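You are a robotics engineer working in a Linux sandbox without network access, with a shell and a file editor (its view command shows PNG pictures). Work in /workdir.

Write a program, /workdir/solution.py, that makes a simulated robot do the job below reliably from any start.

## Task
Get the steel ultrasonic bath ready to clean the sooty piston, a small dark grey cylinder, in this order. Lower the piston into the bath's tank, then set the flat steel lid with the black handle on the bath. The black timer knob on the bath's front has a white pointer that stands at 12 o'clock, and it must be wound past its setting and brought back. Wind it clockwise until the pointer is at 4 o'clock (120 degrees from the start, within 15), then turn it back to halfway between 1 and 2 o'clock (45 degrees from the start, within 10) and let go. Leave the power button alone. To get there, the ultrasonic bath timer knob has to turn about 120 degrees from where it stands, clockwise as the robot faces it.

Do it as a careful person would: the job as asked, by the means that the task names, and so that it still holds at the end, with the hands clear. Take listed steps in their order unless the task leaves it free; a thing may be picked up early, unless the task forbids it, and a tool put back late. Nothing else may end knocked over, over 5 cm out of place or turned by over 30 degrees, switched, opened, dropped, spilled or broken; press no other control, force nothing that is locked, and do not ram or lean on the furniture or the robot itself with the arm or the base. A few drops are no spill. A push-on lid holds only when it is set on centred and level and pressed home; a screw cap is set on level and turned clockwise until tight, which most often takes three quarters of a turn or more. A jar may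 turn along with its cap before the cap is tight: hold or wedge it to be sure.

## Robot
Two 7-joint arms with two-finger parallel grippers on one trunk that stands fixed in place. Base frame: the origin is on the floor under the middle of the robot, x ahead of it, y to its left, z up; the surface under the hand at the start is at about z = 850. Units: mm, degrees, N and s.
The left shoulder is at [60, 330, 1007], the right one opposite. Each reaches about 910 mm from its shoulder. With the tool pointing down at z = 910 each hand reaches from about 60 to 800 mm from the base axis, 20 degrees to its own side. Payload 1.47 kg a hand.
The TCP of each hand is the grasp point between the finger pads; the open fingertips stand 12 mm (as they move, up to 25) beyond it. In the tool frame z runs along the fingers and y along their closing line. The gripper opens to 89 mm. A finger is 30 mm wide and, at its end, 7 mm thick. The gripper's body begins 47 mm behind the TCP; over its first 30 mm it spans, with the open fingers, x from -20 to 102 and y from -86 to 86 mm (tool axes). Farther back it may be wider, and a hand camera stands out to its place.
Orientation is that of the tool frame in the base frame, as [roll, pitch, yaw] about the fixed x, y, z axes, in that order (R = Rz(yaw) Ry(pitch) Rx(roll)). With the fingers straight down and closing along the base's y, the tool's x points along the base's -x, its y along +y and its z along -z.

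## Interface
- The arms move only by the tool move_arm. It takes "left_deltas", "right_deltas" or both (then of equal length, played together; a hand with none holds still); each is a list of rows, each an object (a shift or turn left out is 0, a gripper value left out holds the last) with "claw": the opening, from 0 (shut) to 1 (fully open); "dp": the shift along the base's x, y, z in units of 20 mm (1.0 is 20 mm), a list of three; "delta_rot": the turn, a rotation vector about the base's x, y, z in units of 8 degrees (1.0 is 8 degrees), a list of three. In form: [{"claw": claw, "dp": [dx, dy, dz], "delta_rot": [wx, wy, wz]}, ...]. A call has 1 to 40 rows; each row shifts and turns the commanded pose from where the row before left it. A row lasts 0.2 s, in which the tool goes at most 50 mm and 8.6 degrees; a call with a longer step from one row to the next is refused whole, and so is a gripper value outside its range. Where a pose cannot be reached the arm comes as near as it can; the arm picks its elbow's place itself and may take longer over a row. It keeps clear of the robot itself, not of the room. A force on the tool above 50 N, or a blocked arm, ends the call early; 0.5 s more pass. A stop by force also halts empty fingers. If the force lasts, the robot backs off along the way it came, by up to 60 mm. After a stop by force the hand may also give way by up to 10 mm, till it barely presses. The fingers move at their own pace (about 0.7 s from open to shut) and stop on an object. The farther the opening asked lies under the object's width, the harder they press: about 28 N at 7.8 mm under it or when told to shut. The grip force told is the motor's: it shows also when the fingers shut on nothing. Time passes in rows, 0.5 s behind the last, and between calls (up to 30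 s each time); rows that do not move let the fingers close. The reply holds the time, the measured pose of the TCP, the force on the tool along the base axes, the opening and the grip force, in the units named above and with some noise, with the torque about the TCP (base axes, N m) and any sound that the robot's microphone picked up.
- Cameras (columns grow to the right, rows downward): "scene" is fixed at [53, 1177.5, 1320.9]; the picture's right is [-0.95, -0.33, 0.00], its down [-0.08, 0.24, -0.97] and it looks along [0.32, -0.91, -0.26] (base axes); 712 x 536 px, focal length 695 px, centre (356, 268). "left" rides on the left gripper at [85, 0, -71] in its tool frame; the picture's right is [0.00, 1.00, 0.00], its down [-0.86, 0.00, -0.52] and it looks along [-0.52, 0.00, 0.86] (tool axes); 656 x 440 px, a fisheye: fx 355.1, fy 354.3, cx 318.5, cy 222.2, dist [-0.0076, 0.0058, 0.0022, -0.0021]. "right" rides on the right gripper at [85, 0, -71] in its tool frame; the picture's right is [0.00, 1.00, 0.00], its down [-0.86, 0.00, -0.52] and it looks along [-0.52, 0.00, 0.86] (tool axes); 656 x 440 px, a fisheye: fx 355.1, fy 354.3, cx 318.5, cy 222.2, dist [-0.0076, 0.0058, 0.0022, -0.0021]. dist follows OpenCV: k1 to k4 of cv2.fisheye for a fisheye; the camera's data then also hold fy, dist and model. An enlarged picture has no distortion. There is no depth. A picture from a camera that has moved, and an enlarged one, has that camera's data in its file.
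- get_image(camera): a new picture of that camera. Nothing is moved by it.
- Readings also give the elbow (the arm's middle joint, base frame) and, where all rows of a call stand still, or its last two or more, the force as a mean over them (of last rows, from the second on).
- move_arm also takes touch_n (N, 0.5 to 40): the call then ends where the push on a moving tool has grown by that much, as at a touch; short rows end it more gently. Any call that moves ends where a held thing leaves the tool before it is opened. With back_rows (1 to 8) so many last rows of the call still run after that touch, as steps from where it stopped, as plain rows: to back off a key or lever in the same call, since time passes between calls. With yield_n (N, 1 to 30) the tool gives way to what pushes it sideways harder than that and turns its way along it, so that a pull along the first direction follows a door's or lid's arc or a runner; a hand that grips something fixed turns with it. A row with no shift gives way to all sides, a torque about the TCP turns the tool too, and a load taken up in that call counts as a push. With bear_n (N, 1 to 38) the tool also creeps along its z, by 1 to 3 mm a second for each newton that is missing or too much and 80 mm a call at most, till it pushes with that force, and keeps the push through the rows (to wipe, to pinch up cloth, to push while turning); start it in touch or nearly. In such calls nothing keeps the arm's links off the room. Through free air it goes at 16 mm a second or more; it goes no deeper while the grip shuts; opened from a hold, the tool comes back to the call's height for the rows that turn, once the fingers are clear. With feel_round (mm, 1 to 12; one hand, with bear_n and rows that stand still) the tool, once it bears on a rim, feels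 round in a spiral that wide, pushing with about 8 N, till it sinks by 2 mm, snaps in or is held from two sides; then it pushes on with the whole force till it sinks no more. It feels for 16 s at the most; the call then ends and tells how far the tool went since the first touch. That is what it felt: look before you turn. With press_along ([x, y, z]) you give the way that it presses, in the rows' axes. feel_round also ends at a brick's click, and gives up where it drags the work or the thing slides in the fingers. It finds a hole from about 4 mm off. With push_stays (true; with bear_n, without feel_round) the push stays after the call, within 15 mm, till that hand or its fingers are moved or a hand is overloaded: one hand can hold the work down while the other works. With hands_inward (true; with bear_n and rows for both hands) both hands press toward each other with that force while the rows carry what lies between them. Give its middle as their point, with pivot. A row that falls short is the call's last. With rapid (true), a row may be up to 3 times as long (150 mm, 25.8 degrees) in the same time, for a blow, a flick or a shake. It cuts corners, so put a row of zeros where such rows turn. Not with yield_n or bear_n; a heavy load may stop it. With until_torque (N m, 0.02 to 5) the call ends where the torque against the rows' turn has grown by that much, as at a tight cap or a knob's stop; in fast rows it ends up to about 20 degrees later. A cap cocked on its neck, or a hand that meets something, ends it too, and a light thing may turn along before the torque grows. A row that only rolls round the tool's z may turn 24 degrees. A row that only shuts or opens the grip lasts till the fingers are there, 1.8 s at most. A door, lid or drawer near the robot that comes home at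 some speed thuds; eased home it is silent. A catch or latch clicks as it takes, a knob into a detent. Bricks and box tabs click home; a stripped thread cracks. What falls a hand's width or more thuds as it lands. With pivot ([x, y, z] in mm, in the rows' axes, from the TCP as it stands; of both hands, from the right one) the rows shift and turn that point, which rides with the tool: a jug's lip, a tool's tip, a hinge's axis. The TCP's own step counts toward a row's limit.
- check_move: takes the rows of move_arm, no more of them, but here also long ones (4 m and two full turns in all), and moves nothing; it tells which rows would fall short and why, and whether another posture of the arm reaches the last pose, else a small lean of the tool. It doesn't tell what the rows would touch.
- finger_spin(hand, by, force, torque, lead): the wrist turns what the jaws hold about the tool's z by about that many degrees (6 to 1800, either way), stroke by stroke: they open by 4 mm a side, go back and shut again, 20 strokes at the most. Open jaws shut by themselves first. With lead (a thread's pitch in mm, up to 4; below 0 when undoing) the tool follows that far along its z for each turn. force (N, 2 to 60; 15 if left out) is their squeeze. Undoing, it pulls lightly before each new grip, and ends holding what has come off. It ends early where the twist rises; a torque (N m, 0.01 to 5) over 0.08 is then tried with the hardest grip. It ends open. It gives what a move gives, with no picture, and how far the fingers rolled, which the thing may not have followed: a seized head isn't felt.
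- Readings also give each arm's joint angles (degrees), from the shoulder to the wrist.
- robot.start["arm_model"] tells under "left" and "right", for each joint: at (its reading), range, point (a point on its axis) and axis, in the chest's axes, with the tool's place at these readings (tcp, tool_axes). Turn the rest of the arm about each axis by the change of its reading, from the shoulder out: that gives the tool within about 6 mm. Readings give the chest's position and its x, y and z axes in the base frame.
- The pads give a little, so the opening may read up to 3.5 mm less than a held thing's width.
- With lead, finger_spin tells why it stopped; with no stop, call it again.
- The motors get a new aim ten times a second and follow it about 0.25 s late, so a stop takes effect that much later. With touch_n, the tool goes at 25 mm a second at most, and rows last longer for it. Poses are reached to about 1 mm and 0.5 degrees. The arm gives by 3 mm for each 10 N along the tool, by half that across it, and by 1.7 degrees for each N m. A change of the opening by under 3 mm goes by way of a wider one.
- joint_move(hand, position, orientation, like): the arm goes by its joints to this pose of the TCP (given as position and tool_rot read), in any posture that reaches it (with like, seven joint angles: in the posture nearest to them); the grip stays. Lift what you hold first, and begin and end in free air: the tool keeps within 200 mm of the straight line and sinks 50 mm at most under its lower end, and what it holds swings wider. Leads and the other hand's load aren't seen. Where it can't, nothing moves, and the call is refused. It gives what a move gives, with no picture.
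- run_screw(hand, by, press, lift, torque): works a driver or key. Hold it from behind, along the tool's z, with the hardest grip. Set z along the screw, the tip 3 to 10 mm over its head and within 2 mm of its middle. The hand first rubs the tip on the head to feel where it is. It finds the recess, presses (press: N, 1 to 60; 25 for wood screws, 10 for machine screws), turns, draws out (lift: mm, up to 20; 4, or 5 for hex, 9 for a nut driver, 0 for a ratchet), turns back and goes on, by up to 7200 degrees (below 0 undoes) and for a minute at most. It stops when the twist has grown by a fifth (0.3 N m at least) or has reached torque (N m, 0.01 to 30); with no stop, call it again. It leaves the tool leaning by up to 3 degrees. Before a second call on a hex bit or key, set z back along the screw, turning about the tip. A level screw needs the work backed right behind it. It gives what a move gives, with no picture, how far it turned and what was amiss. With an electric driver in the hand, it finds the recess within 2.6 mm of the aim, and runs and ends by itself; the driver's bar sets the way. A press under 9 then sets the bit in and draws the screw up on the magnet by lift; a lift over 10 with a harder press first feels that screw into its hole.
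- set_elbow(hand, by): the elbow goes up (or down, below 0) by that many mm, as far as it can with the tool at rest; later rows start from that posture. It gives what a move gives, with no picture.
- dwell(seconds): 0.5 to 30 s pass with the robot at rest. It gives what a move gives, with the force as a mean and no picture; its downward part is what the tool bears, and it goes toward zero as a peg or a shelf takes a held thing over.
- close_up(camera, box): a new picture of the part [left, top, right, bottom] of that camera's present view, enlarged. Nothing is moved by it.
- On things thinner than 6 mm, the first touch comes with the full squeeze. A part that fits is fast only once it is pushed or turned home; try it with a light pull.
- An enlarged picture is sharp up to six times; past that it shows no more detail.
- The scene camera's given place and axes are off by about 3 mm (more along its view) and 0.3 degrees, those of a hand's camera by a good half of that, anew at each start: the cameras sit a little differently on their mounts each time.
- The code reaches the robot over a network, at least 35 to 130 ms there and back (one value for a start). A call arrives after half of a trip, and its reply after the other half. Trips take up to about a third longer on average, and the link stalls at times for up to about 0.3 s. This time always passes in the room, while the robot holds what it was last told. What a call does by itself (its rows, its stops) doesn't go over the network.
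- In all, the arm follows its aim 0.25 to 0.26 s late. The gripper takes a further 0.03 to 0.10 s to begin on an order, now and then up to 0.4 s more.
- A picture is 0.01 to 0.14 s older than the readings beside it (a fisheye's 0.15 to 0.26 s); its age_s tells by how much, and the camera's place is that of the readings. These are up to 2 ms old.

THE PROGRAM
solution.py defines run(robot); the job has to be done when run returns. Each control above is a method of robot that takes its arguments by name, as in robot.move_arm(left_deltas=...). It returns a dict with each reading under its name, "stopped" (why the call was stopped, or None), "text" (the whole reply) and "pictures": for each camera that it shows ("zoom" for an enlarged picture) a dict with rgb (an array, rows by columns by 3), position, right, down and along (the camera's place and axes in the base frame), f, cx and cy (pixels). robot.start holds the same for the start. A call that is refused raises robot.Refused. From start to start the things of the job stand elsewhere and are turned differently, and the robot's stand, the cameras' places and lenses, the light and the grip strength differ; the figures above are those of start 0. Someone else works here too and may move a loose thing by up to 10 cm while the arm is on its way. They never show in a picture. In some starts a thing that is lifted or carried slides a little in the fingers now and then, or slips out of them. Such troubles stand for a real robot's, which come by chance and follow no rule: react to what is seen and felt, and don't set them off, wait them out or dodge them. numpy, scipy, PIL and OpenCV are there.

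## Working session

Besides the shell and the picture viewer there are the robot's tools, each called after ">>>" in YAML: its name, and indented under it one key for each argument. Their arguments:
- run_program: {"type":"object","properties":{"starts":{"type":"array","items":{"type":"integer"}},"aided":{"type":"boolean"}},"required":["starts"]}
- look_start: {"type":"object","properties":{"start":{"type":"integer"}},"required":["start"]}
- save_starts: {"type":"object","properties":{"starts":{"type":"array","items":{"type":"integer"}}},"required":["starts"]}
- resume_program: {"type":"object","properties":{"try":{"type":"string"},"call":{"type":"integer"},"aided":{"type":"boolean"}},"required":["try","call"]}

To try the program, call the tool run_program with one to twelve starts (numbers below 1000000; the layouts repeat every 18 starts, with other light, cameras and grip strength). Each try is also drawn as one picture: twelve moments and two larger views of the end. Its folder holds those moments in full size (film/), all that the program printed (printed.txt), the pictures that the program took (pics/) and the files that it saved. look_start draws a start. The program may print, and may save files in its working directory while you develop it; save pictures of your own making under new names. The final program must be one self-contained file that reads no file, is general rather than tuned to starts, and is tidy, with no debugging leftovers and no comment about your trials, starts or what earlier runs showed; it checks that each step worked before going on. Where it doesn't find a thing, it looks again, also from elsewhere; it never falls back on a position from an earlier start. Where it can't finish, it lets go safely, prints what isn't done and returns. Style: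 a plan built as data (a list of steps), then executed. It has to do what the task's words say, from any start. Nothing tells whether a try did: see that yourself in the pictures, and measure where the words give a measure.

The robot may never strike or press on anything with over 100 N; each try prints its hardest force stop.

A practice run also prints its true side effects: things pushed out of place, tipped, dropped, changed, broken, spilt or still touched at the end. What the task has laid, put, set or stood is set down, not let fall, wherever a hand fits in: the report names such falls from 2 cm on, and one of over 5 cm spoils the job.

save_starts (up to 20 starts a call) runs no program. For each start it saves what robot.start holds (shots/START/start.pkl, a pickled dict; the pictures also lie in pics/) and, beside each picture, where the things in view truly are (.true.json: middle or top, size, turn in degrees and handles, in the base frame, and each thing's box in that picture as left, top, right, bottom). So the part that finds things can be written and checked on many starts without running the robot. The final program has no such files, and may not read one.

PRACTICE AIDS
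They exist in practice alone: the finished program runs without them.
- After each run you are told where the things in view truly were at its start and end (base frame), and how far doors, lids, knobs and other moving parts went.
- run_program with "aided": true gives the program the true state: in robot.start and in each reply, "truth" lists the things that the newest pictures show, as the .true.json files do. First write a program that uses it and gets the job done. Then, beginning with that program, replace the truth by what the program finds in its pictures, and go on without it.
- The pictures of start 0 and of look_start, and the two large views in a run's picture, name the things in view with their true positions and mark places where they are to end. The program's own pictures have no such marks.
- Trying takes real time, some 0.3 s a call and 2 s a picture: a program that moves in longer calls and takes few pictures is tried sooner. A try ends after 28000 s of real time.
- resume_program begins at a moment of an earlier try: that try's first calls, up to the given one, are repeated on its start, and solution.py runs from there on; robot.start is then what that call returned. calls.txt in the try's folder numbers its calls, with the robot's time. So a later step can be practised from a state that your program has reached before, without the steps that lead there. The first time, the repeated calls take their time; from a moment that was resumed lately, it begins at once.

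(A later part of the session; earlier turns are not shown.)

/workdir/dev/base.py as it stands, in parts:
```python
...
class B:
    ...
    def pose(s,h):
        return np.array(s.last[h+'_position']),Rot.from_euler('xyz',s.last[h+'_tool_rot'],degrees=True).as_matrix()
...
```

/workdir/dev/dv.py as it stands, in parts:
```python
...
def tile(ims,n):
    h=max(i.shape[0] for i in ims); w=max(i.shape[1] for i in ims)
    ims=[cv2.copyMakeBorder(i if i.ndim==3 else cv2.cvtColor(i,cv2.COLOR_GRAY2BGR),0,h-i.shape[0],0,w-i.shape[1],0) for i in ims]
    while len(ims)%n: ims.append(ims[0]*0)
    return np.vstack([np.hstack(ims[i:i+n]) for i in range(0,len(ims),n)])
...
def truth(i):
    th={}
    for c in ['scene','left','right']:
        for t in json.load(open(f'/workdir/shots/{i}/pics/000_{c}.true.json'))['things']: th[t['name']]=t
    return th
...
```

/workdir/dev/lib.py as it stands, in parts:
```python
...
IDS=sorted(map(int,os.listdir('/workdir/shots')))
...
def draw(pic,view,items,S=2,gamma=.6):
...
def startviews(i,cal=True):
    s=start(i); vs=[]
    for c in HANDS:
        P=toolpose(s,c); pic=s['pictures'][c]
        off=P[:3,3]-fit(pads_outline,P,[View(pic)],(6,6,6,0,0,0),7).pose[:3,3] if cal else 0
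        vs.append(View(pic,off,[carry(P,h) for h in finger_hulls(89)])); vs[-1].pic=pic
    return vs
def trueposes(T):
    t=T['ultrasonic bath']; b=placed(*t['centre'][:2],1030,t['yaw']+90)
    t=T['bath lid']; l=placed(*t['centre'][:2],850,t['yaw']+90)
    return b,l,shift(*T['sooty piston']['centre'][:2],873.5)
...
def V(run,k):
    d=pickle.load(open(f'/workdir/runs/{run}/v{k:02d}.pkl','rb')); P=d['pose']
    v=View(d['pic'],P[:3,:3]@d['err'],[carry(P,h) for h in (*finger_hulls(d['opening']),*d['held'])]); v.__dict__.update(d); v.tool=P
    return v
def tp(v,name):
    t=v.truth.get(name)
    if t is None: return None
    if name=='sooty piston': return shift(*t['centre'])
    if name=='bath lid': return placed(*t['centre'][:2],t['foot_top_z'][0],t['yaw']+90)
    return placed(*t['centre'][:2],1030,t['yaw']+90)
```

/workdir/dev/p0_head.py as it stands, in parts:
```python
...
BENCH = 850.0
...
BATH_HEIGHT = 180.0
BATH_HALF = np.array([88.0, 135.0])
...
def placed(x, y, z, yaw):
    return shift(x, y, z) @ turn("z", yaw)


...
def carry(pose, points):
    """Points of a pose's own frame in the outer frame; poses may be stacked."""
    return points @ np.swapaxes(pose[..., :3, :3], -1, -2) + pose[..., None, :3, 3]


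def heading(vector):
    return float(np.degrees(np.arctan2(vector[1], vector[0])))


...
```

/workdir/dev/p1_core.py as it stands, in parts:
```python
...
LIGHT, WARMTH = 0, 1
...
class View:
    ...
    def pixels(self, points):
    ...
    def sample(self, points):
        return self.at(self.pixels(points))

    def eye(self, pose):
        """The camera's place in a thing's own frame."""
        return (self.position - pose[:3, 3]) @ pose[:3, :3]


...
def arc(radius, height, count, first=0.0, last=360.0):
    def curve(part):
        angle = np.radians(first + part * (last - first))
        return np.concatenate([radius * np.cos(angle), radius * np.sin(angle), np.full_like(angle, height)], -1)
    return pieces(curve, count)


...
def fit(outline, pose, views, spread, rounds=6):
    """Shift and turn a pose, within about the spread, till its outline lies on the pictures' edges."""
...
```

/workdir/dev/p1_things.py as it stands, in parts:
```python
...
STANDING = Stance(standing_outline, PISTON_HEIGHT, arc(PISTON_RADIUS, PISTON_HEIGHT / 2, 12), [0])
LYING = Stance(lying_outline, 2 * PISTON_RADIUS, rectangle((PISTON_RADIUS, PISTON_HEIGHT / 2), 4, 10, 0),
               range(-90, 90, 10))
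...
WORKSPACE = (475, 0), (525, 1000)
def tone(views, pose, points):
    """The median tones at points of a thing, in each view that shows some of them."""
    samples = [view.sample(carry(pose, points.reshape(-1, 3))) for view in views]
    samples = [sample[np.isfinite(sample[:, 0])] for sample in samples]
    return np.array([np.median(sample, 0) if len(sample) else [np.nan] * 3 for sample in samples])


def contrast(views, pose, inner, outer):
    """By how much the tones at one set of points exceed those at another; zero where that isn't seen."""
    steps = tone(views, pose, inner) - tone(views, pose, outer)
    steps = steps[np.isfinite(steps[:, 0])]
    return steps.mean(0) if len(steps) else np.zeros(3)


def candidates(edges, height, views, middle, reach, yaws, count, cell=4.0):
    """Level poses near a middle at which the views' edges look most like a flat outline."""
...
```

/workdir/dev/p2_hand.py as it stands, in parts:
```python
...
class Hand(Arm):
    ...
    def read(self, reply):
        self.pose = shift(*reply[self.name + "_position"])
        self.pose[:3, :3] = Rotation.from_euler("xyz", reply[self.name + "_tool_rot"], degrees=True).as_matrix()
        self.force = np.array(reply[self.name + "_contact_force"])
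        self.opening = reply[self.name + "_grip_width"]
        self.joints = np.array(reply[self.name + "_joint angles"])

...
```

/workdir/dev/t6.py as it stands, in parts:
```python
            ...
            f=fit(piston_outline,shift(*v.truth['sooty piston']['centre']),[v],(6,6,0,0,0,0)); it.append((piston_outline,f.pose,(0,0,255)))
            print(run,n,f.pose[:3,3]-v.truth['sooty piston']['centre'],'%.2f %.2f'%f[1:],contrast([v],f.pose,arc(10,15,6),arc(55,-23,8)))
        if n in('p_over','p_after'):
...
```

View /tmp/a.png

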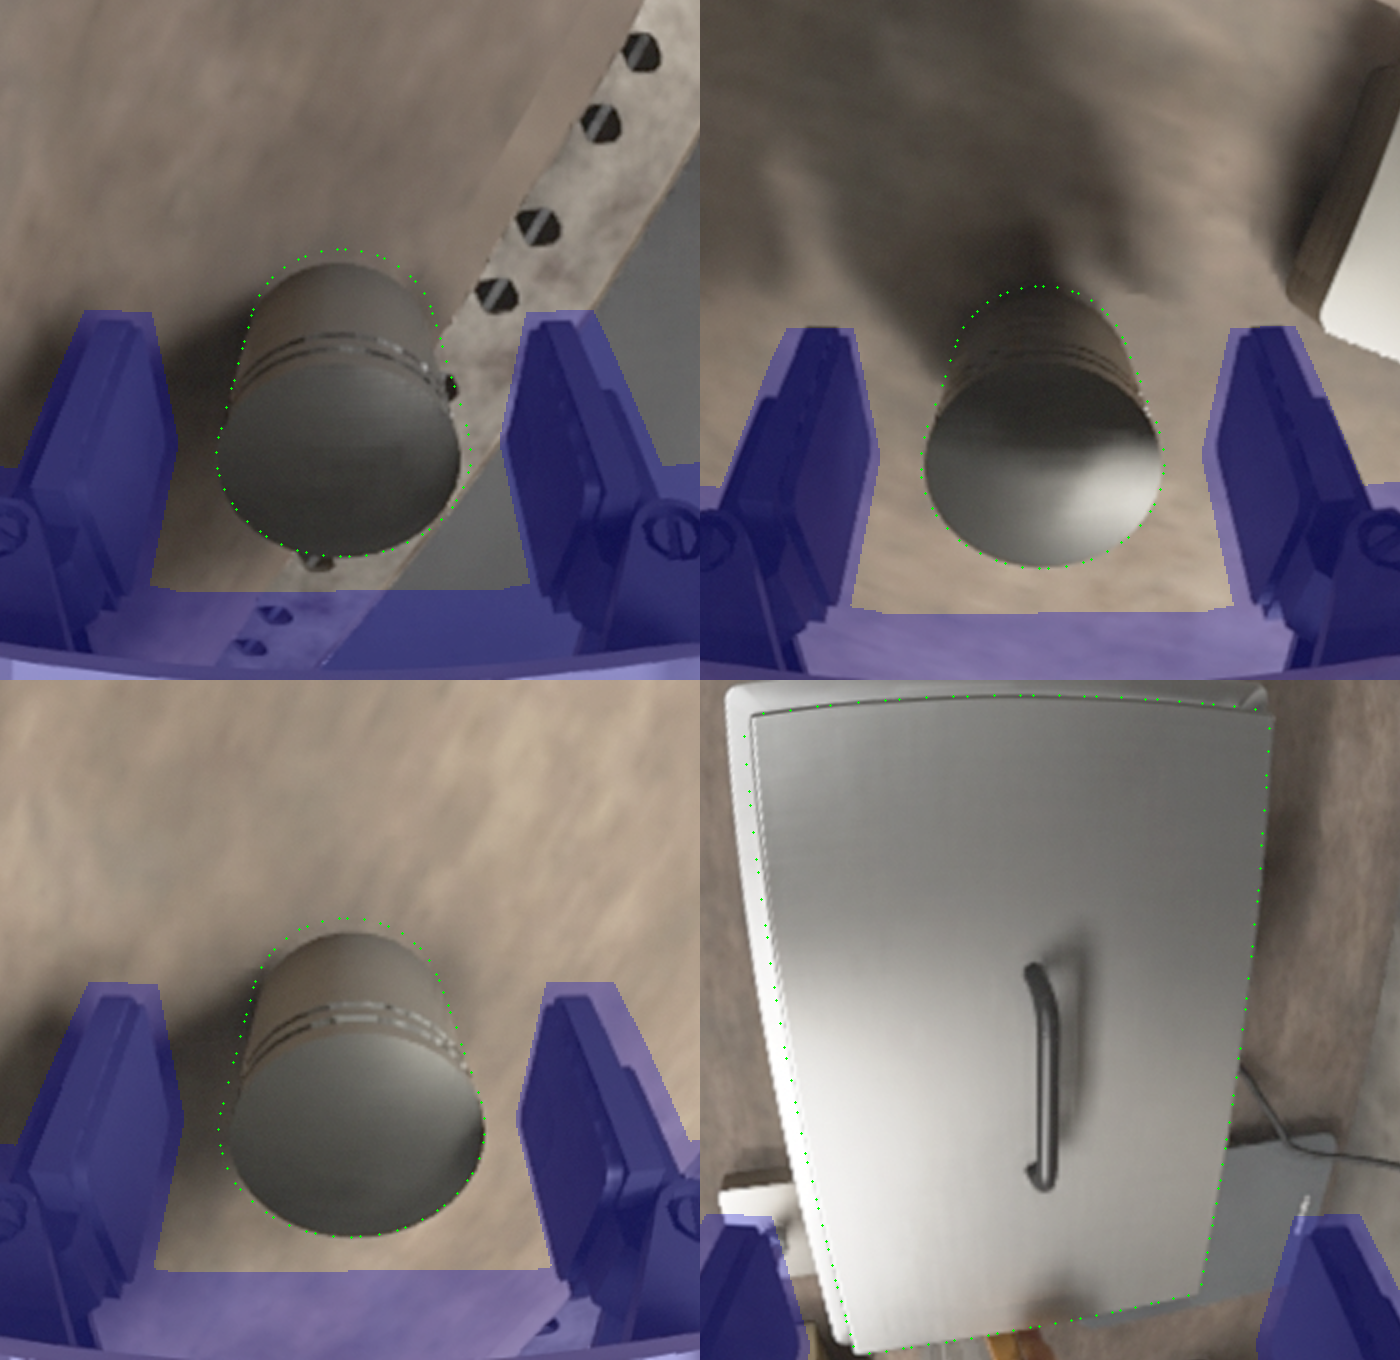

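```bash
cd /workdir/dev; cat > t10.py <<'E'
from lib import *
for run,k in [(r,k) for r in ('008_start0','008_start4','008_start10') for k in (2,3)]:
    v=V(run,k)
    p=tp(v,'sooty piston'); f=fit(standing_outline,v.thing,[v],(6,6,6,0,0,0),8); print(run,k,'age',v.pic.get('age_s'),p[:3,3],f.pose[:3,3],'%.2f'%f.match, v.err)
print(v.truth['sooty piston'])
E
python t10.py; grep -v '^    fit' ../runs/008_start10/log.txt | cut -c1-170 | sed -n 1,40p
```

```text
008_start0 2 age 0.161 [229.   7. 873.] [229.46   7.59 868.24] 0.83 [ 1.63  0.45 -3.92]
008_start0 3 age 0.163 [229.   7. 873.] [229.4    7.89 869.33] 0.83 [ 1.63  0.45 -3.92]
008_start4 2 age 0.164 [ 544. -146.  873.] [ 546.13 -145.89  870.06] 0.84 [ 2.4  -1.35 -2.54]
008_start4 3 age 0.162 [ 544. -146.  873.] [ 545.61 -145.86  870.12] 0.78 [ 2.4  -1.35 -2.54]
008_start10 2 age 0.164 [561. 161. 873.] [560.69 163.   868.27] 0.90 [-2.18 -1.97 -1.58]
008_start10 3 age 0.175 [561. 161. 873.] [560.5  162.86 869.2 ] 0.87 [-2.18 -1.97 -1.58]
{'name': 'sooty piston', 'centre': [561.0, 161.0, 873.0], 'size': [40.0, 40.0, 47.0], 'yaw': -23.0, 'tilt': 0, 'foot_top_z': [850.0, 897.0]}
  view 0
  view 1
# find the bath
    ok cpu 3.7 bath [488.9 711.7] 43.8 thing None 
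# find the piston
    ok cpu 1.9 bath [488.9 711.7] 43.8 thing [559.8 161.  873.5] 
# pick up the piston
    10.9 r joint 0  [ 359.8 -270.1 1149.8] F [ 0.1  0.3 -0.1] w 88.6 q [ 10 -30   0 115   0  96   0]  
    14.1 r move_ 13  [ 168.4 -630.2 1149.5] F [0.1 0.1 0.7] w 88.6 q [-21 -36 -31 113 -18  98  20]  
    17.7 l joint 0  [ 560.3  160.3 1139.8] F [ 0.1  0.1 -0.3] w 89.0 q [10  0  9 92  0 74  0]  
    check every row is in reach
    way left ('piston', 40.0, 0) clear 13.6 cost 0.13
    19.8 l move_ 7  [560.5 160.1 971.8] F [ 0.3 -0.1  1.3] w 89.0 q [ 10   2   9 118   0  47   0]  
  view 2
    21.0 l move_ 1  [560.5 160.2 971.9] F [0.5 0.3 0. ] w 66.0 q [ 10   2   9 118   0  47   0]  
    22.2 l move_ 3  [562.6 162.1 936.1] F [ 0.1 -0.3  0.4] w 66.0 q [ 10   5   9 121  -1  41   0]  
    24.4 l move_ 8 5.0 [562.9 162.7 896.3] F [-0.1  0.4 -0.8] w 66.0 q [ 10   8   9 124  -2  35   1]  
  view 3
    26.3 l move_ 1  [562.8 162.7 896.5] F [-0.2 -0.6 -0.3] w 39.4 q [ 10   8   9 124  -2  35   1]  
    27.4 l dwell 0  [562.8 162.7 896.5] F [-0.4  0.2 -0.2] w 39.4 q [ 10   8   9 124  -2  35   1]  
    29.5 l move_ 9  [ 564.3  162.8 1078. ] F [0.1 0.1 1.4] w 0.0 q [ 10   0   9 103   0  64  -1] stopped in row 8 (left hand): the held thing left the tool; the commanded
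!! it slipped out of the left hand
    32.1 l dwell 0  [ 564.3  163.  1073.6] F [ 0.4 -0.7 -0.3] w 0.0 q [ 10   0   9 103   0  64  -1]  
    33.3 l move_ 1  [ 564.3  163.  1073.6] F [0.4 0.1 0.3] w 51.7 q [ 10   0   9 103   0  64  -1]  
    35.1 l move_ 6  [ 551.5  167.6 1135. ] F [ 0.9 -0.5  0.2] w 51.7 q [ 9 -2  9 95  1 74 -1]  
    36.1 l move_ 1  [ 551.5  167.7 1134.9] F [-0.4  0.3  0.5] w 88.9 q [ 9 -2  9 95  1 74 -1]  
# find the piston
    40.1 l joint 0  [ 459.7   49.3 1229.8] F [ 0.   0.1 -0.3] w 88.9 q [ 79  31 -84  52  36 119 161]  
  view 4
    ok cpu 1.5 bath [488.9 711.7] 43.8 thing [683. 347. 870.] lying
# pick up the piston
    48.0 l joint 0  [ 682.9  346.4 1139.4] F [-0.6  0.4  0.4] w 88.9 q [ -3  26  -2  57  10  87 -41]  
    check every row is in reach
    way left ('piston', 40.0, 0) clear 8.8 cost 0.67
    50.1 l move_ 7  [683.3 347.3 965.4] F [-0.7  0.4  0.5] w 88.9 q [ -3  23  -2  90  11  58 -46]  
  view 5
!! the piston is no longer where it was seen
    52.9 l dwell 0  [683.3 347.3 965.5] F [ 0.2  0.3 -0.9] w 88.9 q [ -3  23  -2  90  11  58 -46]  
    53.7 l move_ 1  [683.3 347.3 965.5] F [ 0.1  1.  -0.3] w 88.9 q [ -3  23  -2  90  11  58 -46]  
    56.3 l move_ 10  [ 658.3  366.3 1140. ] F [-0.6 -0.1 -0.1] w 88.9 q [ -5  20  -2  66  10  85 -44]  
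```

```bash
cd /workdir/dev; cat > t11.py <<'E'
from lib import *
import glob
ims=[]
for run,ks in [('008_start10',range(4,14)),('008_start4',range(6,16))]:
  for k in ks:
    if not os.path.exists(f'/workdir/runs/{run}/v{k:02d}.pkl'): continue
    v=V(run,k); t=v.truth.get('sooty piston')
    print(run,k,v.step,v.tool[:3,3],t and (t['centre'],t['yaw'],t['tilt']))
    for st in (STANDING,LYING):
        out=[]
        for p in candidates(st.plan_view,BENCH+st.height/2,[v],*WORKSPACE,st.yaws,30,3.0):
            if (np.abs((p[:3,3]-v.bath[:3,3])@v.bath[:3,:2])<BATH_HALF+17).all(): continue
            c=contrast([v],p,arc(10,12,6),arc(50,-st.height/2,8))
            if c[WARMTH]>-0.1: continue
            f=fit(st.outline,p,[v],(8,8,0,0,0,16*(st is LYING)))
            c=contrast([v],f.pose,arc(10,12,6),arc(50,-st.height/2,8))
            if f.match>.6 and f.seen>.6: out.append((f.match,f,c))
        for m,f,c in sorted(out,key=lambda o:-o[0])[:3]:
            tr=t and np.linalg.norm(f.pose[:2,3]-t['centre'][:2])<12
            print('     ','S' if st is STANDING else 'L','%.2f %.2f'%(m,f.seen),f.pose[:2,3],'%.0f'%heading(f.pose[:,0]),c,'TRUE' if tr else '')
            if m>.68 and len(ims)<36:
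                u=v.pixels(f.pose[:3,3]).astype(int); im=draw(v.pic,v,[(st.outline,f.pose,(0,255,0))],S=3)
                im=cv2.copyMakeBorder(im,120,120,120,120,0)[u[1]*3:u[1]*3+240,u[0]*3:u[0]*3+240].copy(); cv2.putText(im,'%d %.2f'%(k,m),(3,15),0,.5,(0,255,255)); ims.append(im)
cv2.imwrite('/tmp/a.png',tile(ims,6))
E
python t11.py
```

```text
008_start10 4 find the piston [ 459.7   49.3 1229.8] ([586.0, 143.0, 870.0], 50.0, 90)
      S 0.75 1.00 [902.54 475.4 ] 0 [-0.13 -0.15  0.01] 
      L 0.80 1.00 [829.49 180.8 ] 45 [ 0.77 -0.52  0.02] 
      L 0.78 1.00 [682.95 346.96] 53 [-0.8  -0.35 -0.01] 
      L 0.74 1.00 [625.3  398.03] 47 [-0.76 -0.4   0.02] 
008_start10 5 pick up the piston [683.3 347.3 965.4] ([586.0, 143.0, 870.0], 50.0, 90)
      L 0.69 1.00 [658.46 332.58] -43 [-0.48 -0.33  0.01] 
008_start10 6 find the piston [ 459.5   50.1 1230.2] ([586.0, 143.0, 870.0], 50.0, 90)
      S 0.66 0.92 [898.13 473.01] 0 [-0.05 -0.15  0.  ] 
      L 0.78 1.00 [828.65 181.51] 45 [ 0.79 -0.46  0.04] 
      L 0.78 1.00 [683.61 346.91] 51 [-0.76 -0.34 -0.01] 
      L 0.74 1.00 [624.73 397.96] 46 [-0.77 -0.38 -0.  ] 
008_start10 7 pick up the piston [684.7 346.8 962.9] ([586.0, 143.0, 870.0], 50.0, 90)
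      L 0.68 1.00 [658.19 333.31] -43 [-0.51 -0.32 -0.  ] 
008_start10 8 find the piston [ 459.7   49.8 1230. ] ([586.0, 143.0, 870.0], 50.0, 90)
      L 0.79 1.00 [829.36 179.52] 46 [ 0.78 -0.47  0.03] 
      L 0.77 1.00 [683.45 346.24] 53 [-0.72 -0.34 -0.  ] 
      L 0.77 1.00 [625.26 397.46] 46 [-0.76 -0.39  0.01] 
008_start10 9 pick up the piston [683.8 345.8 963.1] ([586.0, 143.0, 870.0], 50.0, 90)
      L 0.69 1.00 [657.99 332.78] -43 [-0.52 -0.32  0.01] 
008_start10 10 find the piston [ 460.1   49.8 1230.1] ([586.0, 143.0, 870.0], 50.0, 90)
      L 0.79 1.00 [624.54 398.29] 47 [-0.76 -0.38  0.01] 
      L 0.79 1.00 [683.02 347.02] 53 [-0.75 -0.35 -0.01] 
      L 0.78 1.00 [829.22 180.27] 46 [ 0.77 -0.45  0.03] 
008_start10 11 pick up the piston [624.9 398.5 963.4] ([586.0, 143.0, 870.0], 50.0, 90)
      L 0.66 0.79 [536.55 470.94] -46 [ 0.5  -0.43  0.02] 
008_start4 6 find the piston [ 459.9  -49.9 1229.8] ([778.0, -41.0, 933.0], 64.0, 0)
      S 0.66 1.00 [296.05 611.52] 0 [ 0.04 -0.55  0.02] 
      S 0.60 1.00 [ 623.46 -478.47] 0 [-0.49 -0.38 -0.01] 
      L 0.78 1.00 [ 615.93 -396.07] 3 [-0.5  -0.39 -0.  ] 
      L 0.77 1.00 [ 615.82 -396.24] 3 [-0.5  -0.39 -0.  ] 
      L 0.72 1.00 [ 619.27 -452.61] 3 [-0.8  -0.38  0.01] 
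008_start4 7 pick up the piston [ 615.7 -395.4  972.2] ([778.0, -41.0, 933.0], 64.0, 0)
008_start4 8 find the piston [ 269.8 -479.7 1230.4] ([778.0, -41.0, 933.0], 64.0, 0)
      S 0.73 0.71 [ 604.57 -442.61] 0 [-0.98 -0.34  0.  ] 
      S 0.66 1.00 [ 601.42 -355.95] 0 [-0.96 -0.32  0.03] 
      L 0.75 1.00 [ 617.01 -654.17] -0 [ 0.65 -0.48  0.03] 
      L 0.72 1.00 [ 454.29 -680.6 ] -91 [ 0.02 -0.54  0.59] 
      L 0.72 1.00 [ 454.23 -680.43] -91 [ 0.02 -0.54  0.59] 
008_start4 9 pick up the piston [ 605.5 -444.1  981. ] ([778.0, -41.0, 933.0], 64.0, 0)
008_start4 10 find the piston [ 269.7 -479.9 1229.6] ([778.0, -41.0, 933.0], 64.0, 0)
      S 0.74 0.92 [ 599.5  -358.23] 0 [-0.97 -0.36 -0.  ] 
      S 0.73 0.71 [ 601.95 -442.6 ] 0 [-1.   -0.34  0.02] 
      L 0.76 1.00 [ 610.77 -654.  ] -1 [ 0.64 -0.47  0.04] 
      L 0.73 1.00 [ 449.36 -679.31] -91 [ 0.02 -0.54  0.59] 
      L 0.72 1.00 [ 449.39 -679.12] -90 [ 0.02 -0.54  0.59] 
008_start4 11 pick up the piston [ 599.5 -358.1  978.9] ([778.0, -41.0, 933.0], 64.0, 0)
008_start4 12 find the piston [ 330.2 -180.4 1229.9] ([778.0, -41.0, 933.0], 64.0, 0)
      S 0.87 1.00 [1012.53 -955.21] 0 [ 0.56 -0.36  0.12] 
      S 0.67 1.00 [ 964.98 -987.05] 0 [ 0.38 -0.63  0.28] 
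      S 0.63 1.00 [ 448.88 -707.53] 0 [ 0.03 -0.57  0.35] 
      L 0.77 1.00 [914.04 589.83] -26 [ 0.15 -0.1   0.08] 
      L 0.71 1.00 [ 453.38 -693.78] -102 [ 0.01 -0.53  0.53] 
      L 0.70 1.00 [ 453.62 -692.38] -104 [ 0.01 -0.53  0.53] 
008_start4 13 find the piston [ 460.1  -50.  1229.8] ([778.0, -41.0, 933.0], 64.0, 0)
      L 0.78 1.00 [ 605.05 -251.15] 83 [-0.25 -0.19  0.03] 
      L 0.77 1.00 [ 616.76 -394.11] 3 [-0.47 -0.42 -0.01] 
      L 0.74 1.00 [ 620.28 -451.39] 3 [-0.82 -0.36  0.  ] 
008_start4 14 pick up the piston [ 605.2 -250.2  973.3] ([778.0, -41.0, 933.0], 64.0, 0)
      L 0.66 0.71 [ 867.31 -319.9 ] -88 [ 0.   -0.44  0.02] 
      L 0.61 1.00 [ 607.01 -209.18] -91 [ 0.02 -0.22  0.03] 
008_start4 15 find the piston [ 460.2  -50.  1230. ] ([778.0, -41.0, 933.0], 64.0, 0)
      S 0.66 1.00 [295.29 612.1 ] 0 [ 0.03 -0.5   0.02] 
      L 0.79 1.00 [ 604.9  -251.75] 82 [-0.24 -0.19  0.03] 
      L 0.77 1.00 [ 615.95 -395.58] 3 [-0.49 -0.42 -0.01] 
      L 0.76 1.00 [ 615.93 -394.74] 3 [-0.47 -0.42 -0.02] 
```

View /tmp/a.png

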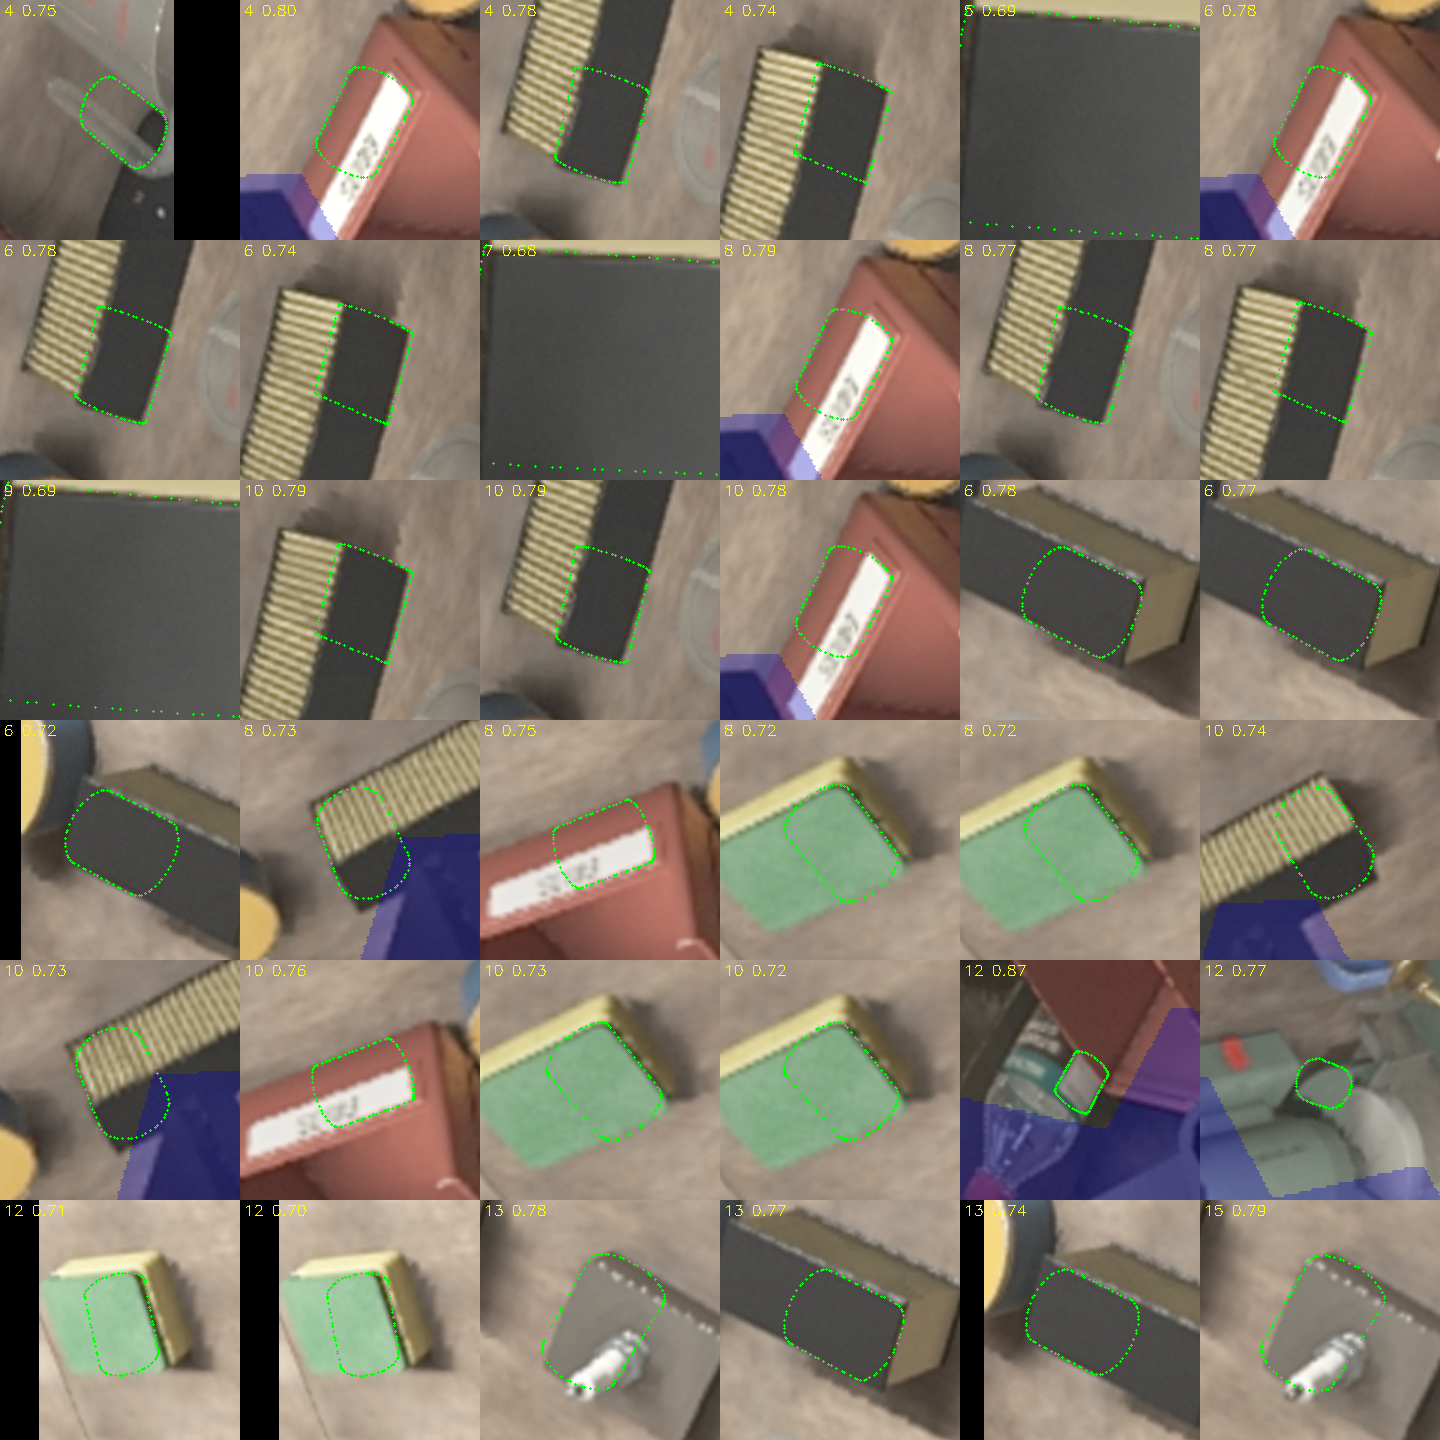

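```bash
cd /workdir/dev; cat > t11.py <<'E'
from lib import *
ims=[]
for k in (4,5,6,7):
    v=V('008_start10',k); t=v.truth.get('sooty piston'); print(t)
    for yaw in (50,140):
        p=placed(*t['centre'],yaw); f=fit(lying_outline,p,[v],(8,8,0,0,0,16))
        print(k,yaw,f.pose[:3,3],heading(f.pose[:,0]),'%.2f %.2f'%f[1:],contrast([v],f.pose,arc(10,12,6),arc(50,-20,8)))
        u=v.pixels(f.pose[:3,3]).astype(int); im=draw(v.pic,v,[(lying_outline,f.pose,(0,255,0))],S=5)
        ims.append(cv2.copyMakeBorder(im,180,180,180,180,0)[u[1]*5:u[1]*5+360,u[0]*5:u[0]*5+360].copy())
    cs=candidates(LYING.plan_view,870,[v],*WORKSPACE,LYING.yaws,300,3.0)
    print([(i,c[:2,3],round(heading(c[:,0]))) for i,c in enumerate(cs) if np.linalg.norm(c[:2,3]-t['centre'][:2])<15])
cv2.imwrite('/tmp/a.png',tile(ims,4))
E
python t11.py
```

```text
{'name': 'sooty piston', 'centre': [586.0, 143.0, 870.0], 'size': [40.0, 40.0, 47.0], 'yaw': 50.0, 'tilt': 90, 'foot_top_z': [849.0, 892.0]}
4 50 [584.98 143.71 870.  ] 46.90884835347709 0.58 1.00 [ 0.42 -0.44  0.03]
4 140 [590.33 148.03 870.  ] 136.19863328604737 0.34 1.00 [-0.16 -0.4   0.02]
[(4, array([589., 141.]), 50)]
{'name': 'sooty piston', 'centre': [586.0, 143.0, 870.0], 'size': [40.0, 40.0, 47.0], 'yaw': 50.0, 'tilt': 90, 'foot_top_z': [849.0, 892.0]}
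5 50 [585.31 144.45 870.  ] 51.55739112421349 0.85 0.75 [ 0.37 -0.39  0.03]
5 140 [589.36 155.91 870.  ] 131.35946453979875 0.60 0.83 [-0.31 -0.34  0.03]
[]
{'name': 'sooty piston', 'centre': [586.0, 143.0, 870.0], 'size': [40.0, 40.0, 47.0], 'yaw': 50.0, 'tilt': 90, 'foot_top_z': [849.0, 892.0]}
6 50 [584.36 144.   870.  ] 45.85106293823978 0.53 1.00 [ 0.4  -0.43  0.02]
6 140 [589.91 147.83 870.  ] 137.83314615220556 0.43 1.00 [-0.15 -0.37  0.02]
[(4, array([586., 138.]), 50)]
{'name': 'sooty piston', 'centre': [586.0, 143.0, 870.0], 'size': [40.0, 40.0, 47.0], 'yaw': 50.0, 'tilt': 90, 'foot_top_z': [849.0, 892.0]}
7 50 [585.66 144.57 870.  ] 51.42791551578534 0.88 0.71 [ 0.38 -0.4   0.03]
7 140 [589.55 155.79 870.  ] 132.01223696738558 0.56 0.79 [-0.3  -0.35  0.03]
[]
```

View /tmp/a.png

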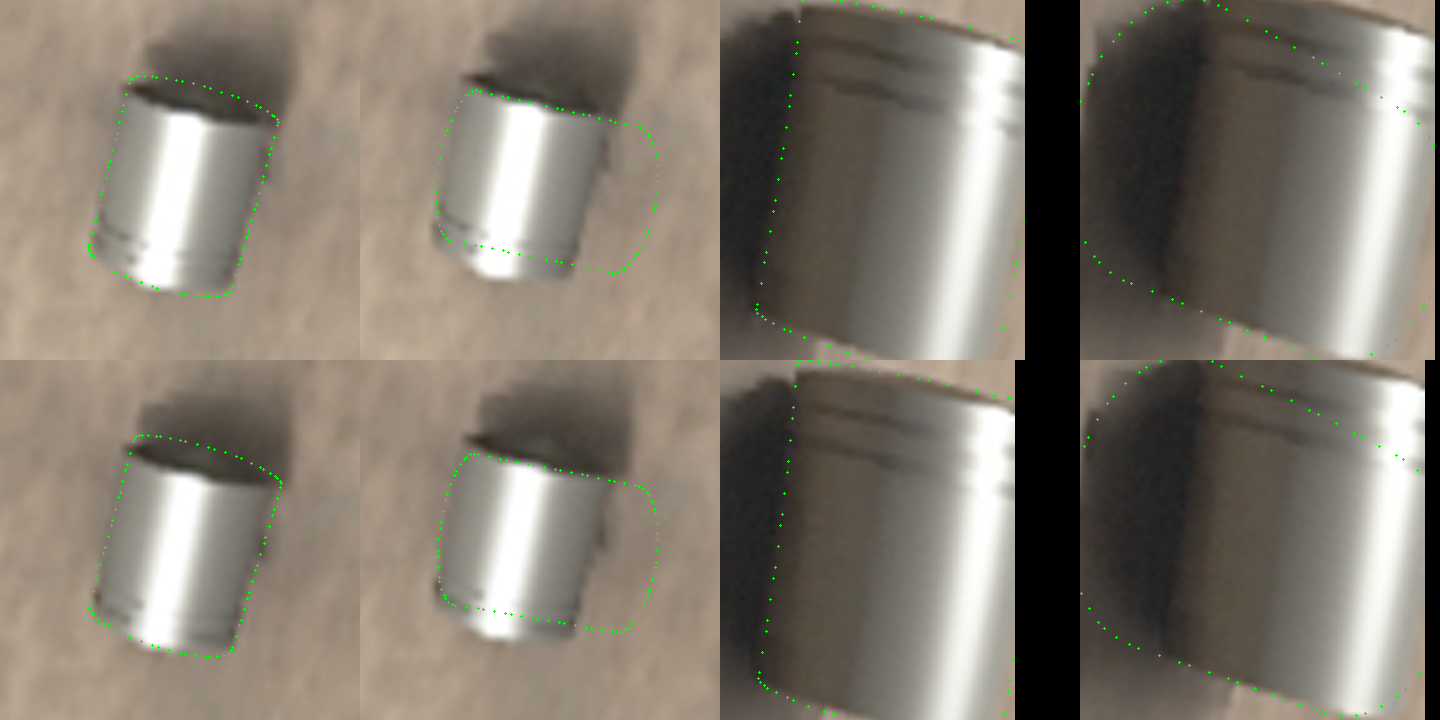

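```bash
cd /workdir/dev; nproc; cat > t12.py <<'E'
from lib import *
from multiprocessing import Pool
cv2.setNumThreads(1)
def feats(views,pose,st,bath):
    ground=np.array([(x,y,-BATH_HEIGHT) for x in range(-420,-120,15) for y in range(-480,400,15)])
    ref=tone(views,bath,ground); body=tone(views,pose,arc(10,12,6))-ref
    out=[]
    for sc in (1.5,1.9):
      for tol in (.15,.22):
        d=np.concatenate([np.linalg.norm((v.sample(carry(pose,sc*st.outline(v.eye(pose)/sc)))-r)[...,1:],axis=-1).ravel() for v,r in zip(views,ref)])
        d=d[np.isfinite(d)]; out.append((d<tol).mean() if len(d) else 0)
    return np.nanmean(body,0),np.array(out)
def job(a):
    if a[0]=='s':
        views=startviews(a[1]); bath,_,p=trueposes(truth(a[1])); c=p[:3,3]
    else:
        v=V(*a); views=[v]; bath=v.bath; t=v.truth.get('sooty piston'); c=np.array(t['centre']) if t else np.zeros(3)
    res=[]
    for st in (STANDING,LYING):
        for n,p in enumerate(candidates(st.plan_view,BENCH+st.height/2,views,*WORKSPACE,st.yaws,40,3.0)):
            if (np.abs((p[:3,3]-bath[:3,3])@bath[:3,:2])<BATH_HALF+17).all(): continue
            b,al=feats(views,p,st,bath)
            if not b[1]<-.1 or al[1]<.3: continue
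            f=fit(st.outline,p,views,(8,8,0,0,0,16*(st is LYING)))
            b,al=feats(views,f.pose,st,bath)
            if f.seen>.6: res.append((a,'SL'[st is LYING],n,f.match,b,al,f.pose[:2,3],(np.linalg.inv(bath)@f.pose)[:2,3],np.linalg.norm(f.pose[:2,3]-c[:2])))
    return res
A=[('s',i) for i in IDS]+[('008_start10',k) for k in range(4,12)]+[('008_start4',k) for k in range(6,16)]+[('008_start0',k) for k in (8,9,10,11)]
with Pool(os.cpu_count()) as P: R=sum(P.map(job,A,1),[])
pickle.dump(R,open('/tmp/R.pkl','wb'))
E
time python t12.py 2>&1 | grep -v -i warn; cat > t13.py <<'E'
import pickle,numpy as np
np.set_printoptions(precision=2,suppress=True,linewidth=200)
R=pickle.load(open('/tmp/R.pkl','rb'))
T=[r for r in R if r[8]<5 and (r[1]=='S')==(r[0][0]=='s')]; F=[r for r in R if r[8]>40]
k=1
print(len(T),len(F),'true')
for r in sorted(T,key=lambda r:r[3]+r[5][k])[:14]: print(r[0],r[1],r[2],'%.2f'%r[3],r[4],r[5],r[7].round())
print('false')
for r in sorted(F,key=lambda r:-r[3]-r[5][k])[:22]: print(r[0],r[1],r[2],'%.2f'%r[3],r[4],r[5],r[7].round())
E
python t13.py
```

```text
2
  return np.nanmean(body,0),np.array(out)
  return np.nanmean(body,0),np.array(out)
42 2360 true
('008_start10', 8) L 4 0.52 [ 0.45 -0.4   0.02] [1. 1. 1. 1.] [-324. -477.]
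('008_start10', 6) L 4 0.53 [ 0.49 -0.41  0.02] [1. 1. 1. 1.] [-324. -476.]
('008_start10', 10) L 4 0.56 [ 0.53 -0.42  0.02] [1. 1. 1. 1.] [-324. -476.]
('008_start10', 4) L 4 0.57 [ 0.48 -0.41  0.03] [1. 1. 1. 1.] [-323. -477.]
('s', 23) S 0 0.89 [-0.62 -0.31  0.03] [0.85 0.87 0.83 0.84] [-238. -451.]
('s', 32) S 0 0.78 [-0.57 -0.33  0.02] [0.93 1.   0.91 0.92] [-175.  -91.]
('s', 5) S 0 0.90 [-0.55 -0.29  0.03] [0.88 0.89 0.83 0.85] [-238. -452.]
('s', 3) S 0 0.83 [-0.65 -0.33  0.03] [0.92 1.   0.96 0.96] [-223. -133.]
('s', 4) S 0 0.83 [-0.58 -0.33  0.03] [0.96 1.   0.96 0.98] [-207. -108.]
('s', 18) S 0 0.83 [-0.36 -0.33  0.04] [0.84 1.   0.91 0.98] [-422. -152.]
('s', 12) S 0 0.83 [-0.59 -0.34  0.04] [1. 1. 1. 1.] [-257. -180.]
('s', 7) S 0 0.84 [-0.5  -0.32  0.04] [0.99 1.   1.   1.  ] [-331. -413.]
('s', 64) S 0 0.84 [-0.53 -0.34  0.03] [0.98 1.   1.   1.  ] [-340. -441.]
('s', 9) S 0 0.85 [-0.53 -0.35  0.03] [1. 1. 1. 1.] [-404. -258.]
false
('008_start4', 15) L 26 0.79 [-0.19 -0.23  0.03] [0.89 0.99 0.94 1.  ] [-147. -212.]
('008_start4', 13) L 22 0.78 [-0.19 -0.23  0.03] [0.88 1.   0.93 1.  ] [-146. -211.]
('008_start4', 6) L 25 0.71 [-0.18 -0.23  0.03] [0.92 1.   0.95 1.  ] [-142. -211.]
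('008_start10', 4) L 34 0.71 [ 0.04 -0.12  0.03] [0.78 1.   0.68 0.73] [-442. -978.]
('008_start4', 12) L 35 0.69 [-0.21 -0.16  0.02] [0.81 1.   0.59 0.73] [-464.  -42.]
('s', 17) L 21 0.68 [ 0.25 -0.13  0.02] [0.93 1.   0.89 1.  ] [-464. -374.]
('s', 35) L 13 0.68 [ 0.18 -0.1   0.02] [0.91 1.   0.93 1.  ] [-462. -377.]
('s', 3) L 4 0.71 [-0.03 -0.05  0.  ] [0.94 0.96 0.86 0.93] [-147. -176.]
('s', 14) L 6 0.74 [-0.07 -0.22  0.03] [0.87 0.93 0.92 0.94] [-145. -207.]
('008_start10', 4) L 35 0.66 [ 0.06 -0.12  0.03] [0.86 1.   0.65 0.73] [-442. -950.]
('s', 17) L 10 0.64 [ 0.29 -0.14  0.02] [0.89 1.   0.84 0.97] [-465. -248.]
('s', 17) L 11 0.64 [ 0.31 -0.14  0.02] [0.9  1.   0.95 0.99] [-464. -363.]
('008_start0', 9) L 29 0.63 [-0.27 -0.21  0.02] [0.88 1.   0.92 1.  ] [-147. -208.]
('008_start10', 6) L 30 0.63 [ 0.18 -0.12  0.03] [0.83 1.   0.65 0.72] [-447. -726.]
('s', 17) L 35 0.63 [ 0.3  -0.14  0.02] [0.89 1.   0.86 0.99] [-465. -247.]
('008_start4', 8) L 35 0.64 [ 0.38 -0.15  0.03] [0.72 0.98 0.81 1.  ] [-470. -611.]
('s', 1) L 2 0.68 [-0.28 -0.17  0.02] [0.86 0.94 0.88 0.98] [-143. -172.]
('s', 17) L 12 0.62 [ 0.33 -0.14  0.02] [0.9  1.   0.89 0.99] [-465. -339.]
('008_start4', 12) L 39 0.64 [ 0.52 -0.21  0.02] [0.65 0.98 0.58 0.7 ] [-464. -446.]
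('s', 35) L 5 0.61 [ 0.27 -0.12  0.03] [0.88 1.   0.91 1.  ] [-462. -340.]
('s', 4) L 21 0.63 [ 0.49 -0.13  0.02] [0.75 0.97 0.68 0.81] [-464. -424.]
('008_start10', 6) S 39 0.60 [ 0.1  -0.12  0.03] [0.94 1.   0.64 0.72] [-443. -912.]
real	1m31.130s
user	2m55.668s
sys	0m3.212s
```

```bash
cd /workdir/dev; python - <<'E'
s=open('t12.py').read()
s=s.replace("for tol in (.15,.22):","for tol in (70,80):").replace("out.append((d<tol).mean() if len(d) else 0)","out.append(np.percentile(d,tol) if len(d) else 1)").replace("or al[1]<.3","or -b[1]-al[0]<-.05")
open('t12.py','w').write(s)
E
time python t12.py 2>&1 | grep -v -i -e warn -e nanmean; cat > t13.py <<'E'
import pickle,numpy as np
np.set_printoptions(precision=2,suppress=True,linewidth=200)
R=pickle.load(open('/tmp/R.pkl','rb'))
T=[r for r in R if r[8]<5 and (r[1]=='S')==(r[0][0]=='s')]; F=[r for r in R if r[8]>40]
for k in range(4):
    sc=lambda r:r[3]+2*(-r[4][1]-r[5][k])-2*abs(r[4][2])
    print(k,np.sort([sc(r) for r in T])[:5],np.sort([sc(r) for r in F])[-8:])
k=0
print(len(T),len(F),'true')
for r in sorted(T,key=sc)[:6]: print(r[0],r[1],r[2],'%.2f %.2f'%(sc(r),r[3]),r[4],r[5],r[7].round())
print('false')
for r in sorted(F,key=lambda r:-sc(r))[:14]: print(r[0],r[1],r[2],'%.2f %.2f'%(sc(r),r[3]),r[4],r[5],r[7].round())
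E
python t13.py
```

```text
0 [1.19 1.22 1.24 1.25 1.25] [2.12 2.14 2.16 2.19 2.23 2.48  nan  nan]
1 [1.16 1.17 1.19 1.2  1.23] [1.39 1.42 1.57 1.65 1.73 2.01  nan  nan]
2 [1.19 1.22 1.23 1.25 1.25] [2.65 2.72 2.8  2.83 2.85 3.35  nan  nan]
3 [1.18 1.18 1.22 1.22 1.22] [1.58 1.61 1.65 1.75 2.05 3.31  nan  nan]
42 2056 true
('008_start10', 8) L 4 1.19 0.52 [ 0.45 -0.4   0.02] [0.05 0.05 0.04 0.05] [-324. -477.]
('008_start10', 6) L 4 1.22 0.53 [ 0.49 -0.41  0.02] [0.05 0.06 0.04 0.05] [-324. -476.]
('s', 32) S 0 1.24 0.78 [-0.57 -0.33  0.02] [0.08 0.1  0.09 0.11] [-175.  -91.]
('s', 18) S 0 1.25 0.83 [-0.36 -0.33  0.04] [0.09 0.13 0.06 0.1 ] [-422. -152.]
('008_start10', 4) L 4 1.25 0.57 [ 0.48 -0.41  0.03] [0.05 0.06 0.04 0.05] [-323. -477.]
('s', 14) S 0 1.26 0.85 [-0.63 -0.32  0.03] [0.08 0.1  0.09 0.1 ] [-176.  -90.]
false
('s', 29) S 24 2.48 0.18 [-0.04 -1.58 -0.16] [0.27 1.38 0.1  1.19] [-126.  458.]
('s', 2) S 38 2.19 0.77 [-0.26 -1.47 -0.14] [0.63 1.03 0.56 1.16] [ 203. -587.]
('008_start4', 8) L 15 2.14 0.34 [-0.23 -1.26  0.05] [0.31 0.51 0.47 0.98] [-187. -501.]
('s', 29) S 39 2.12 0.65 [-0.55 -1.42 -0.11] [0.58 1.01 0.49 0.76] [ 205. -588.]
('s', 31) S 32 2.02 0.19 [ 0.01 -1.62 -0.17] [0.54 1.42 0.12 1.21] [-132.  464.]
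('s', 11) S 29 1.93 0.15 [-0.02 -1.59 -0.16] [0.54 1.4  0.11 1.02] [-130.  452.]
('008_start10', 4) L 18 1.93 0.37 [-0.37 -1.15  0.04] [0.34 0.9  0.41 0.72] [-175. -497.]
('s', 14) S 2 1.89 0.32 [-0.11 -0.93  0.04] [0.1  0.95 0.08 0.96] [-313.  481.]
('s', 9) L 17 1.87 0.25 [ 0.02 -0.98  0.03] [0.15 0.55 0.12 0.54] [-191. -485.]
('s', 21) S 22 1.86 0.25 [-0.12 -0.93  0.05] [0.07 0.96 0.05 0.94] [-327.  481.]
('s', 19) S 29 1.79 0.17 [-0.06 -1.52 -0.17] [0.55 1.33 0.11 1.23] [-126.  459.]
('s', 23) L 9 1.75 0.37 [-0.37 -1.04  0.03] [0.32 0.61 0.27 0.37] [-185. -482.]
('s', 20) S 27 1.73 0.33 [-0.05 -0.85  0.03] [0.12 0.91 0.22 0.89] [-322.  484.]
('s', 12) S 7 1.71 0.20 [-0.32 -0.9   0.04] [0.1  0.88 0.06 0.9 ] [-322.  482.]
real	1m31.946s
user	2m57.416s
sys	0m3.210s
```

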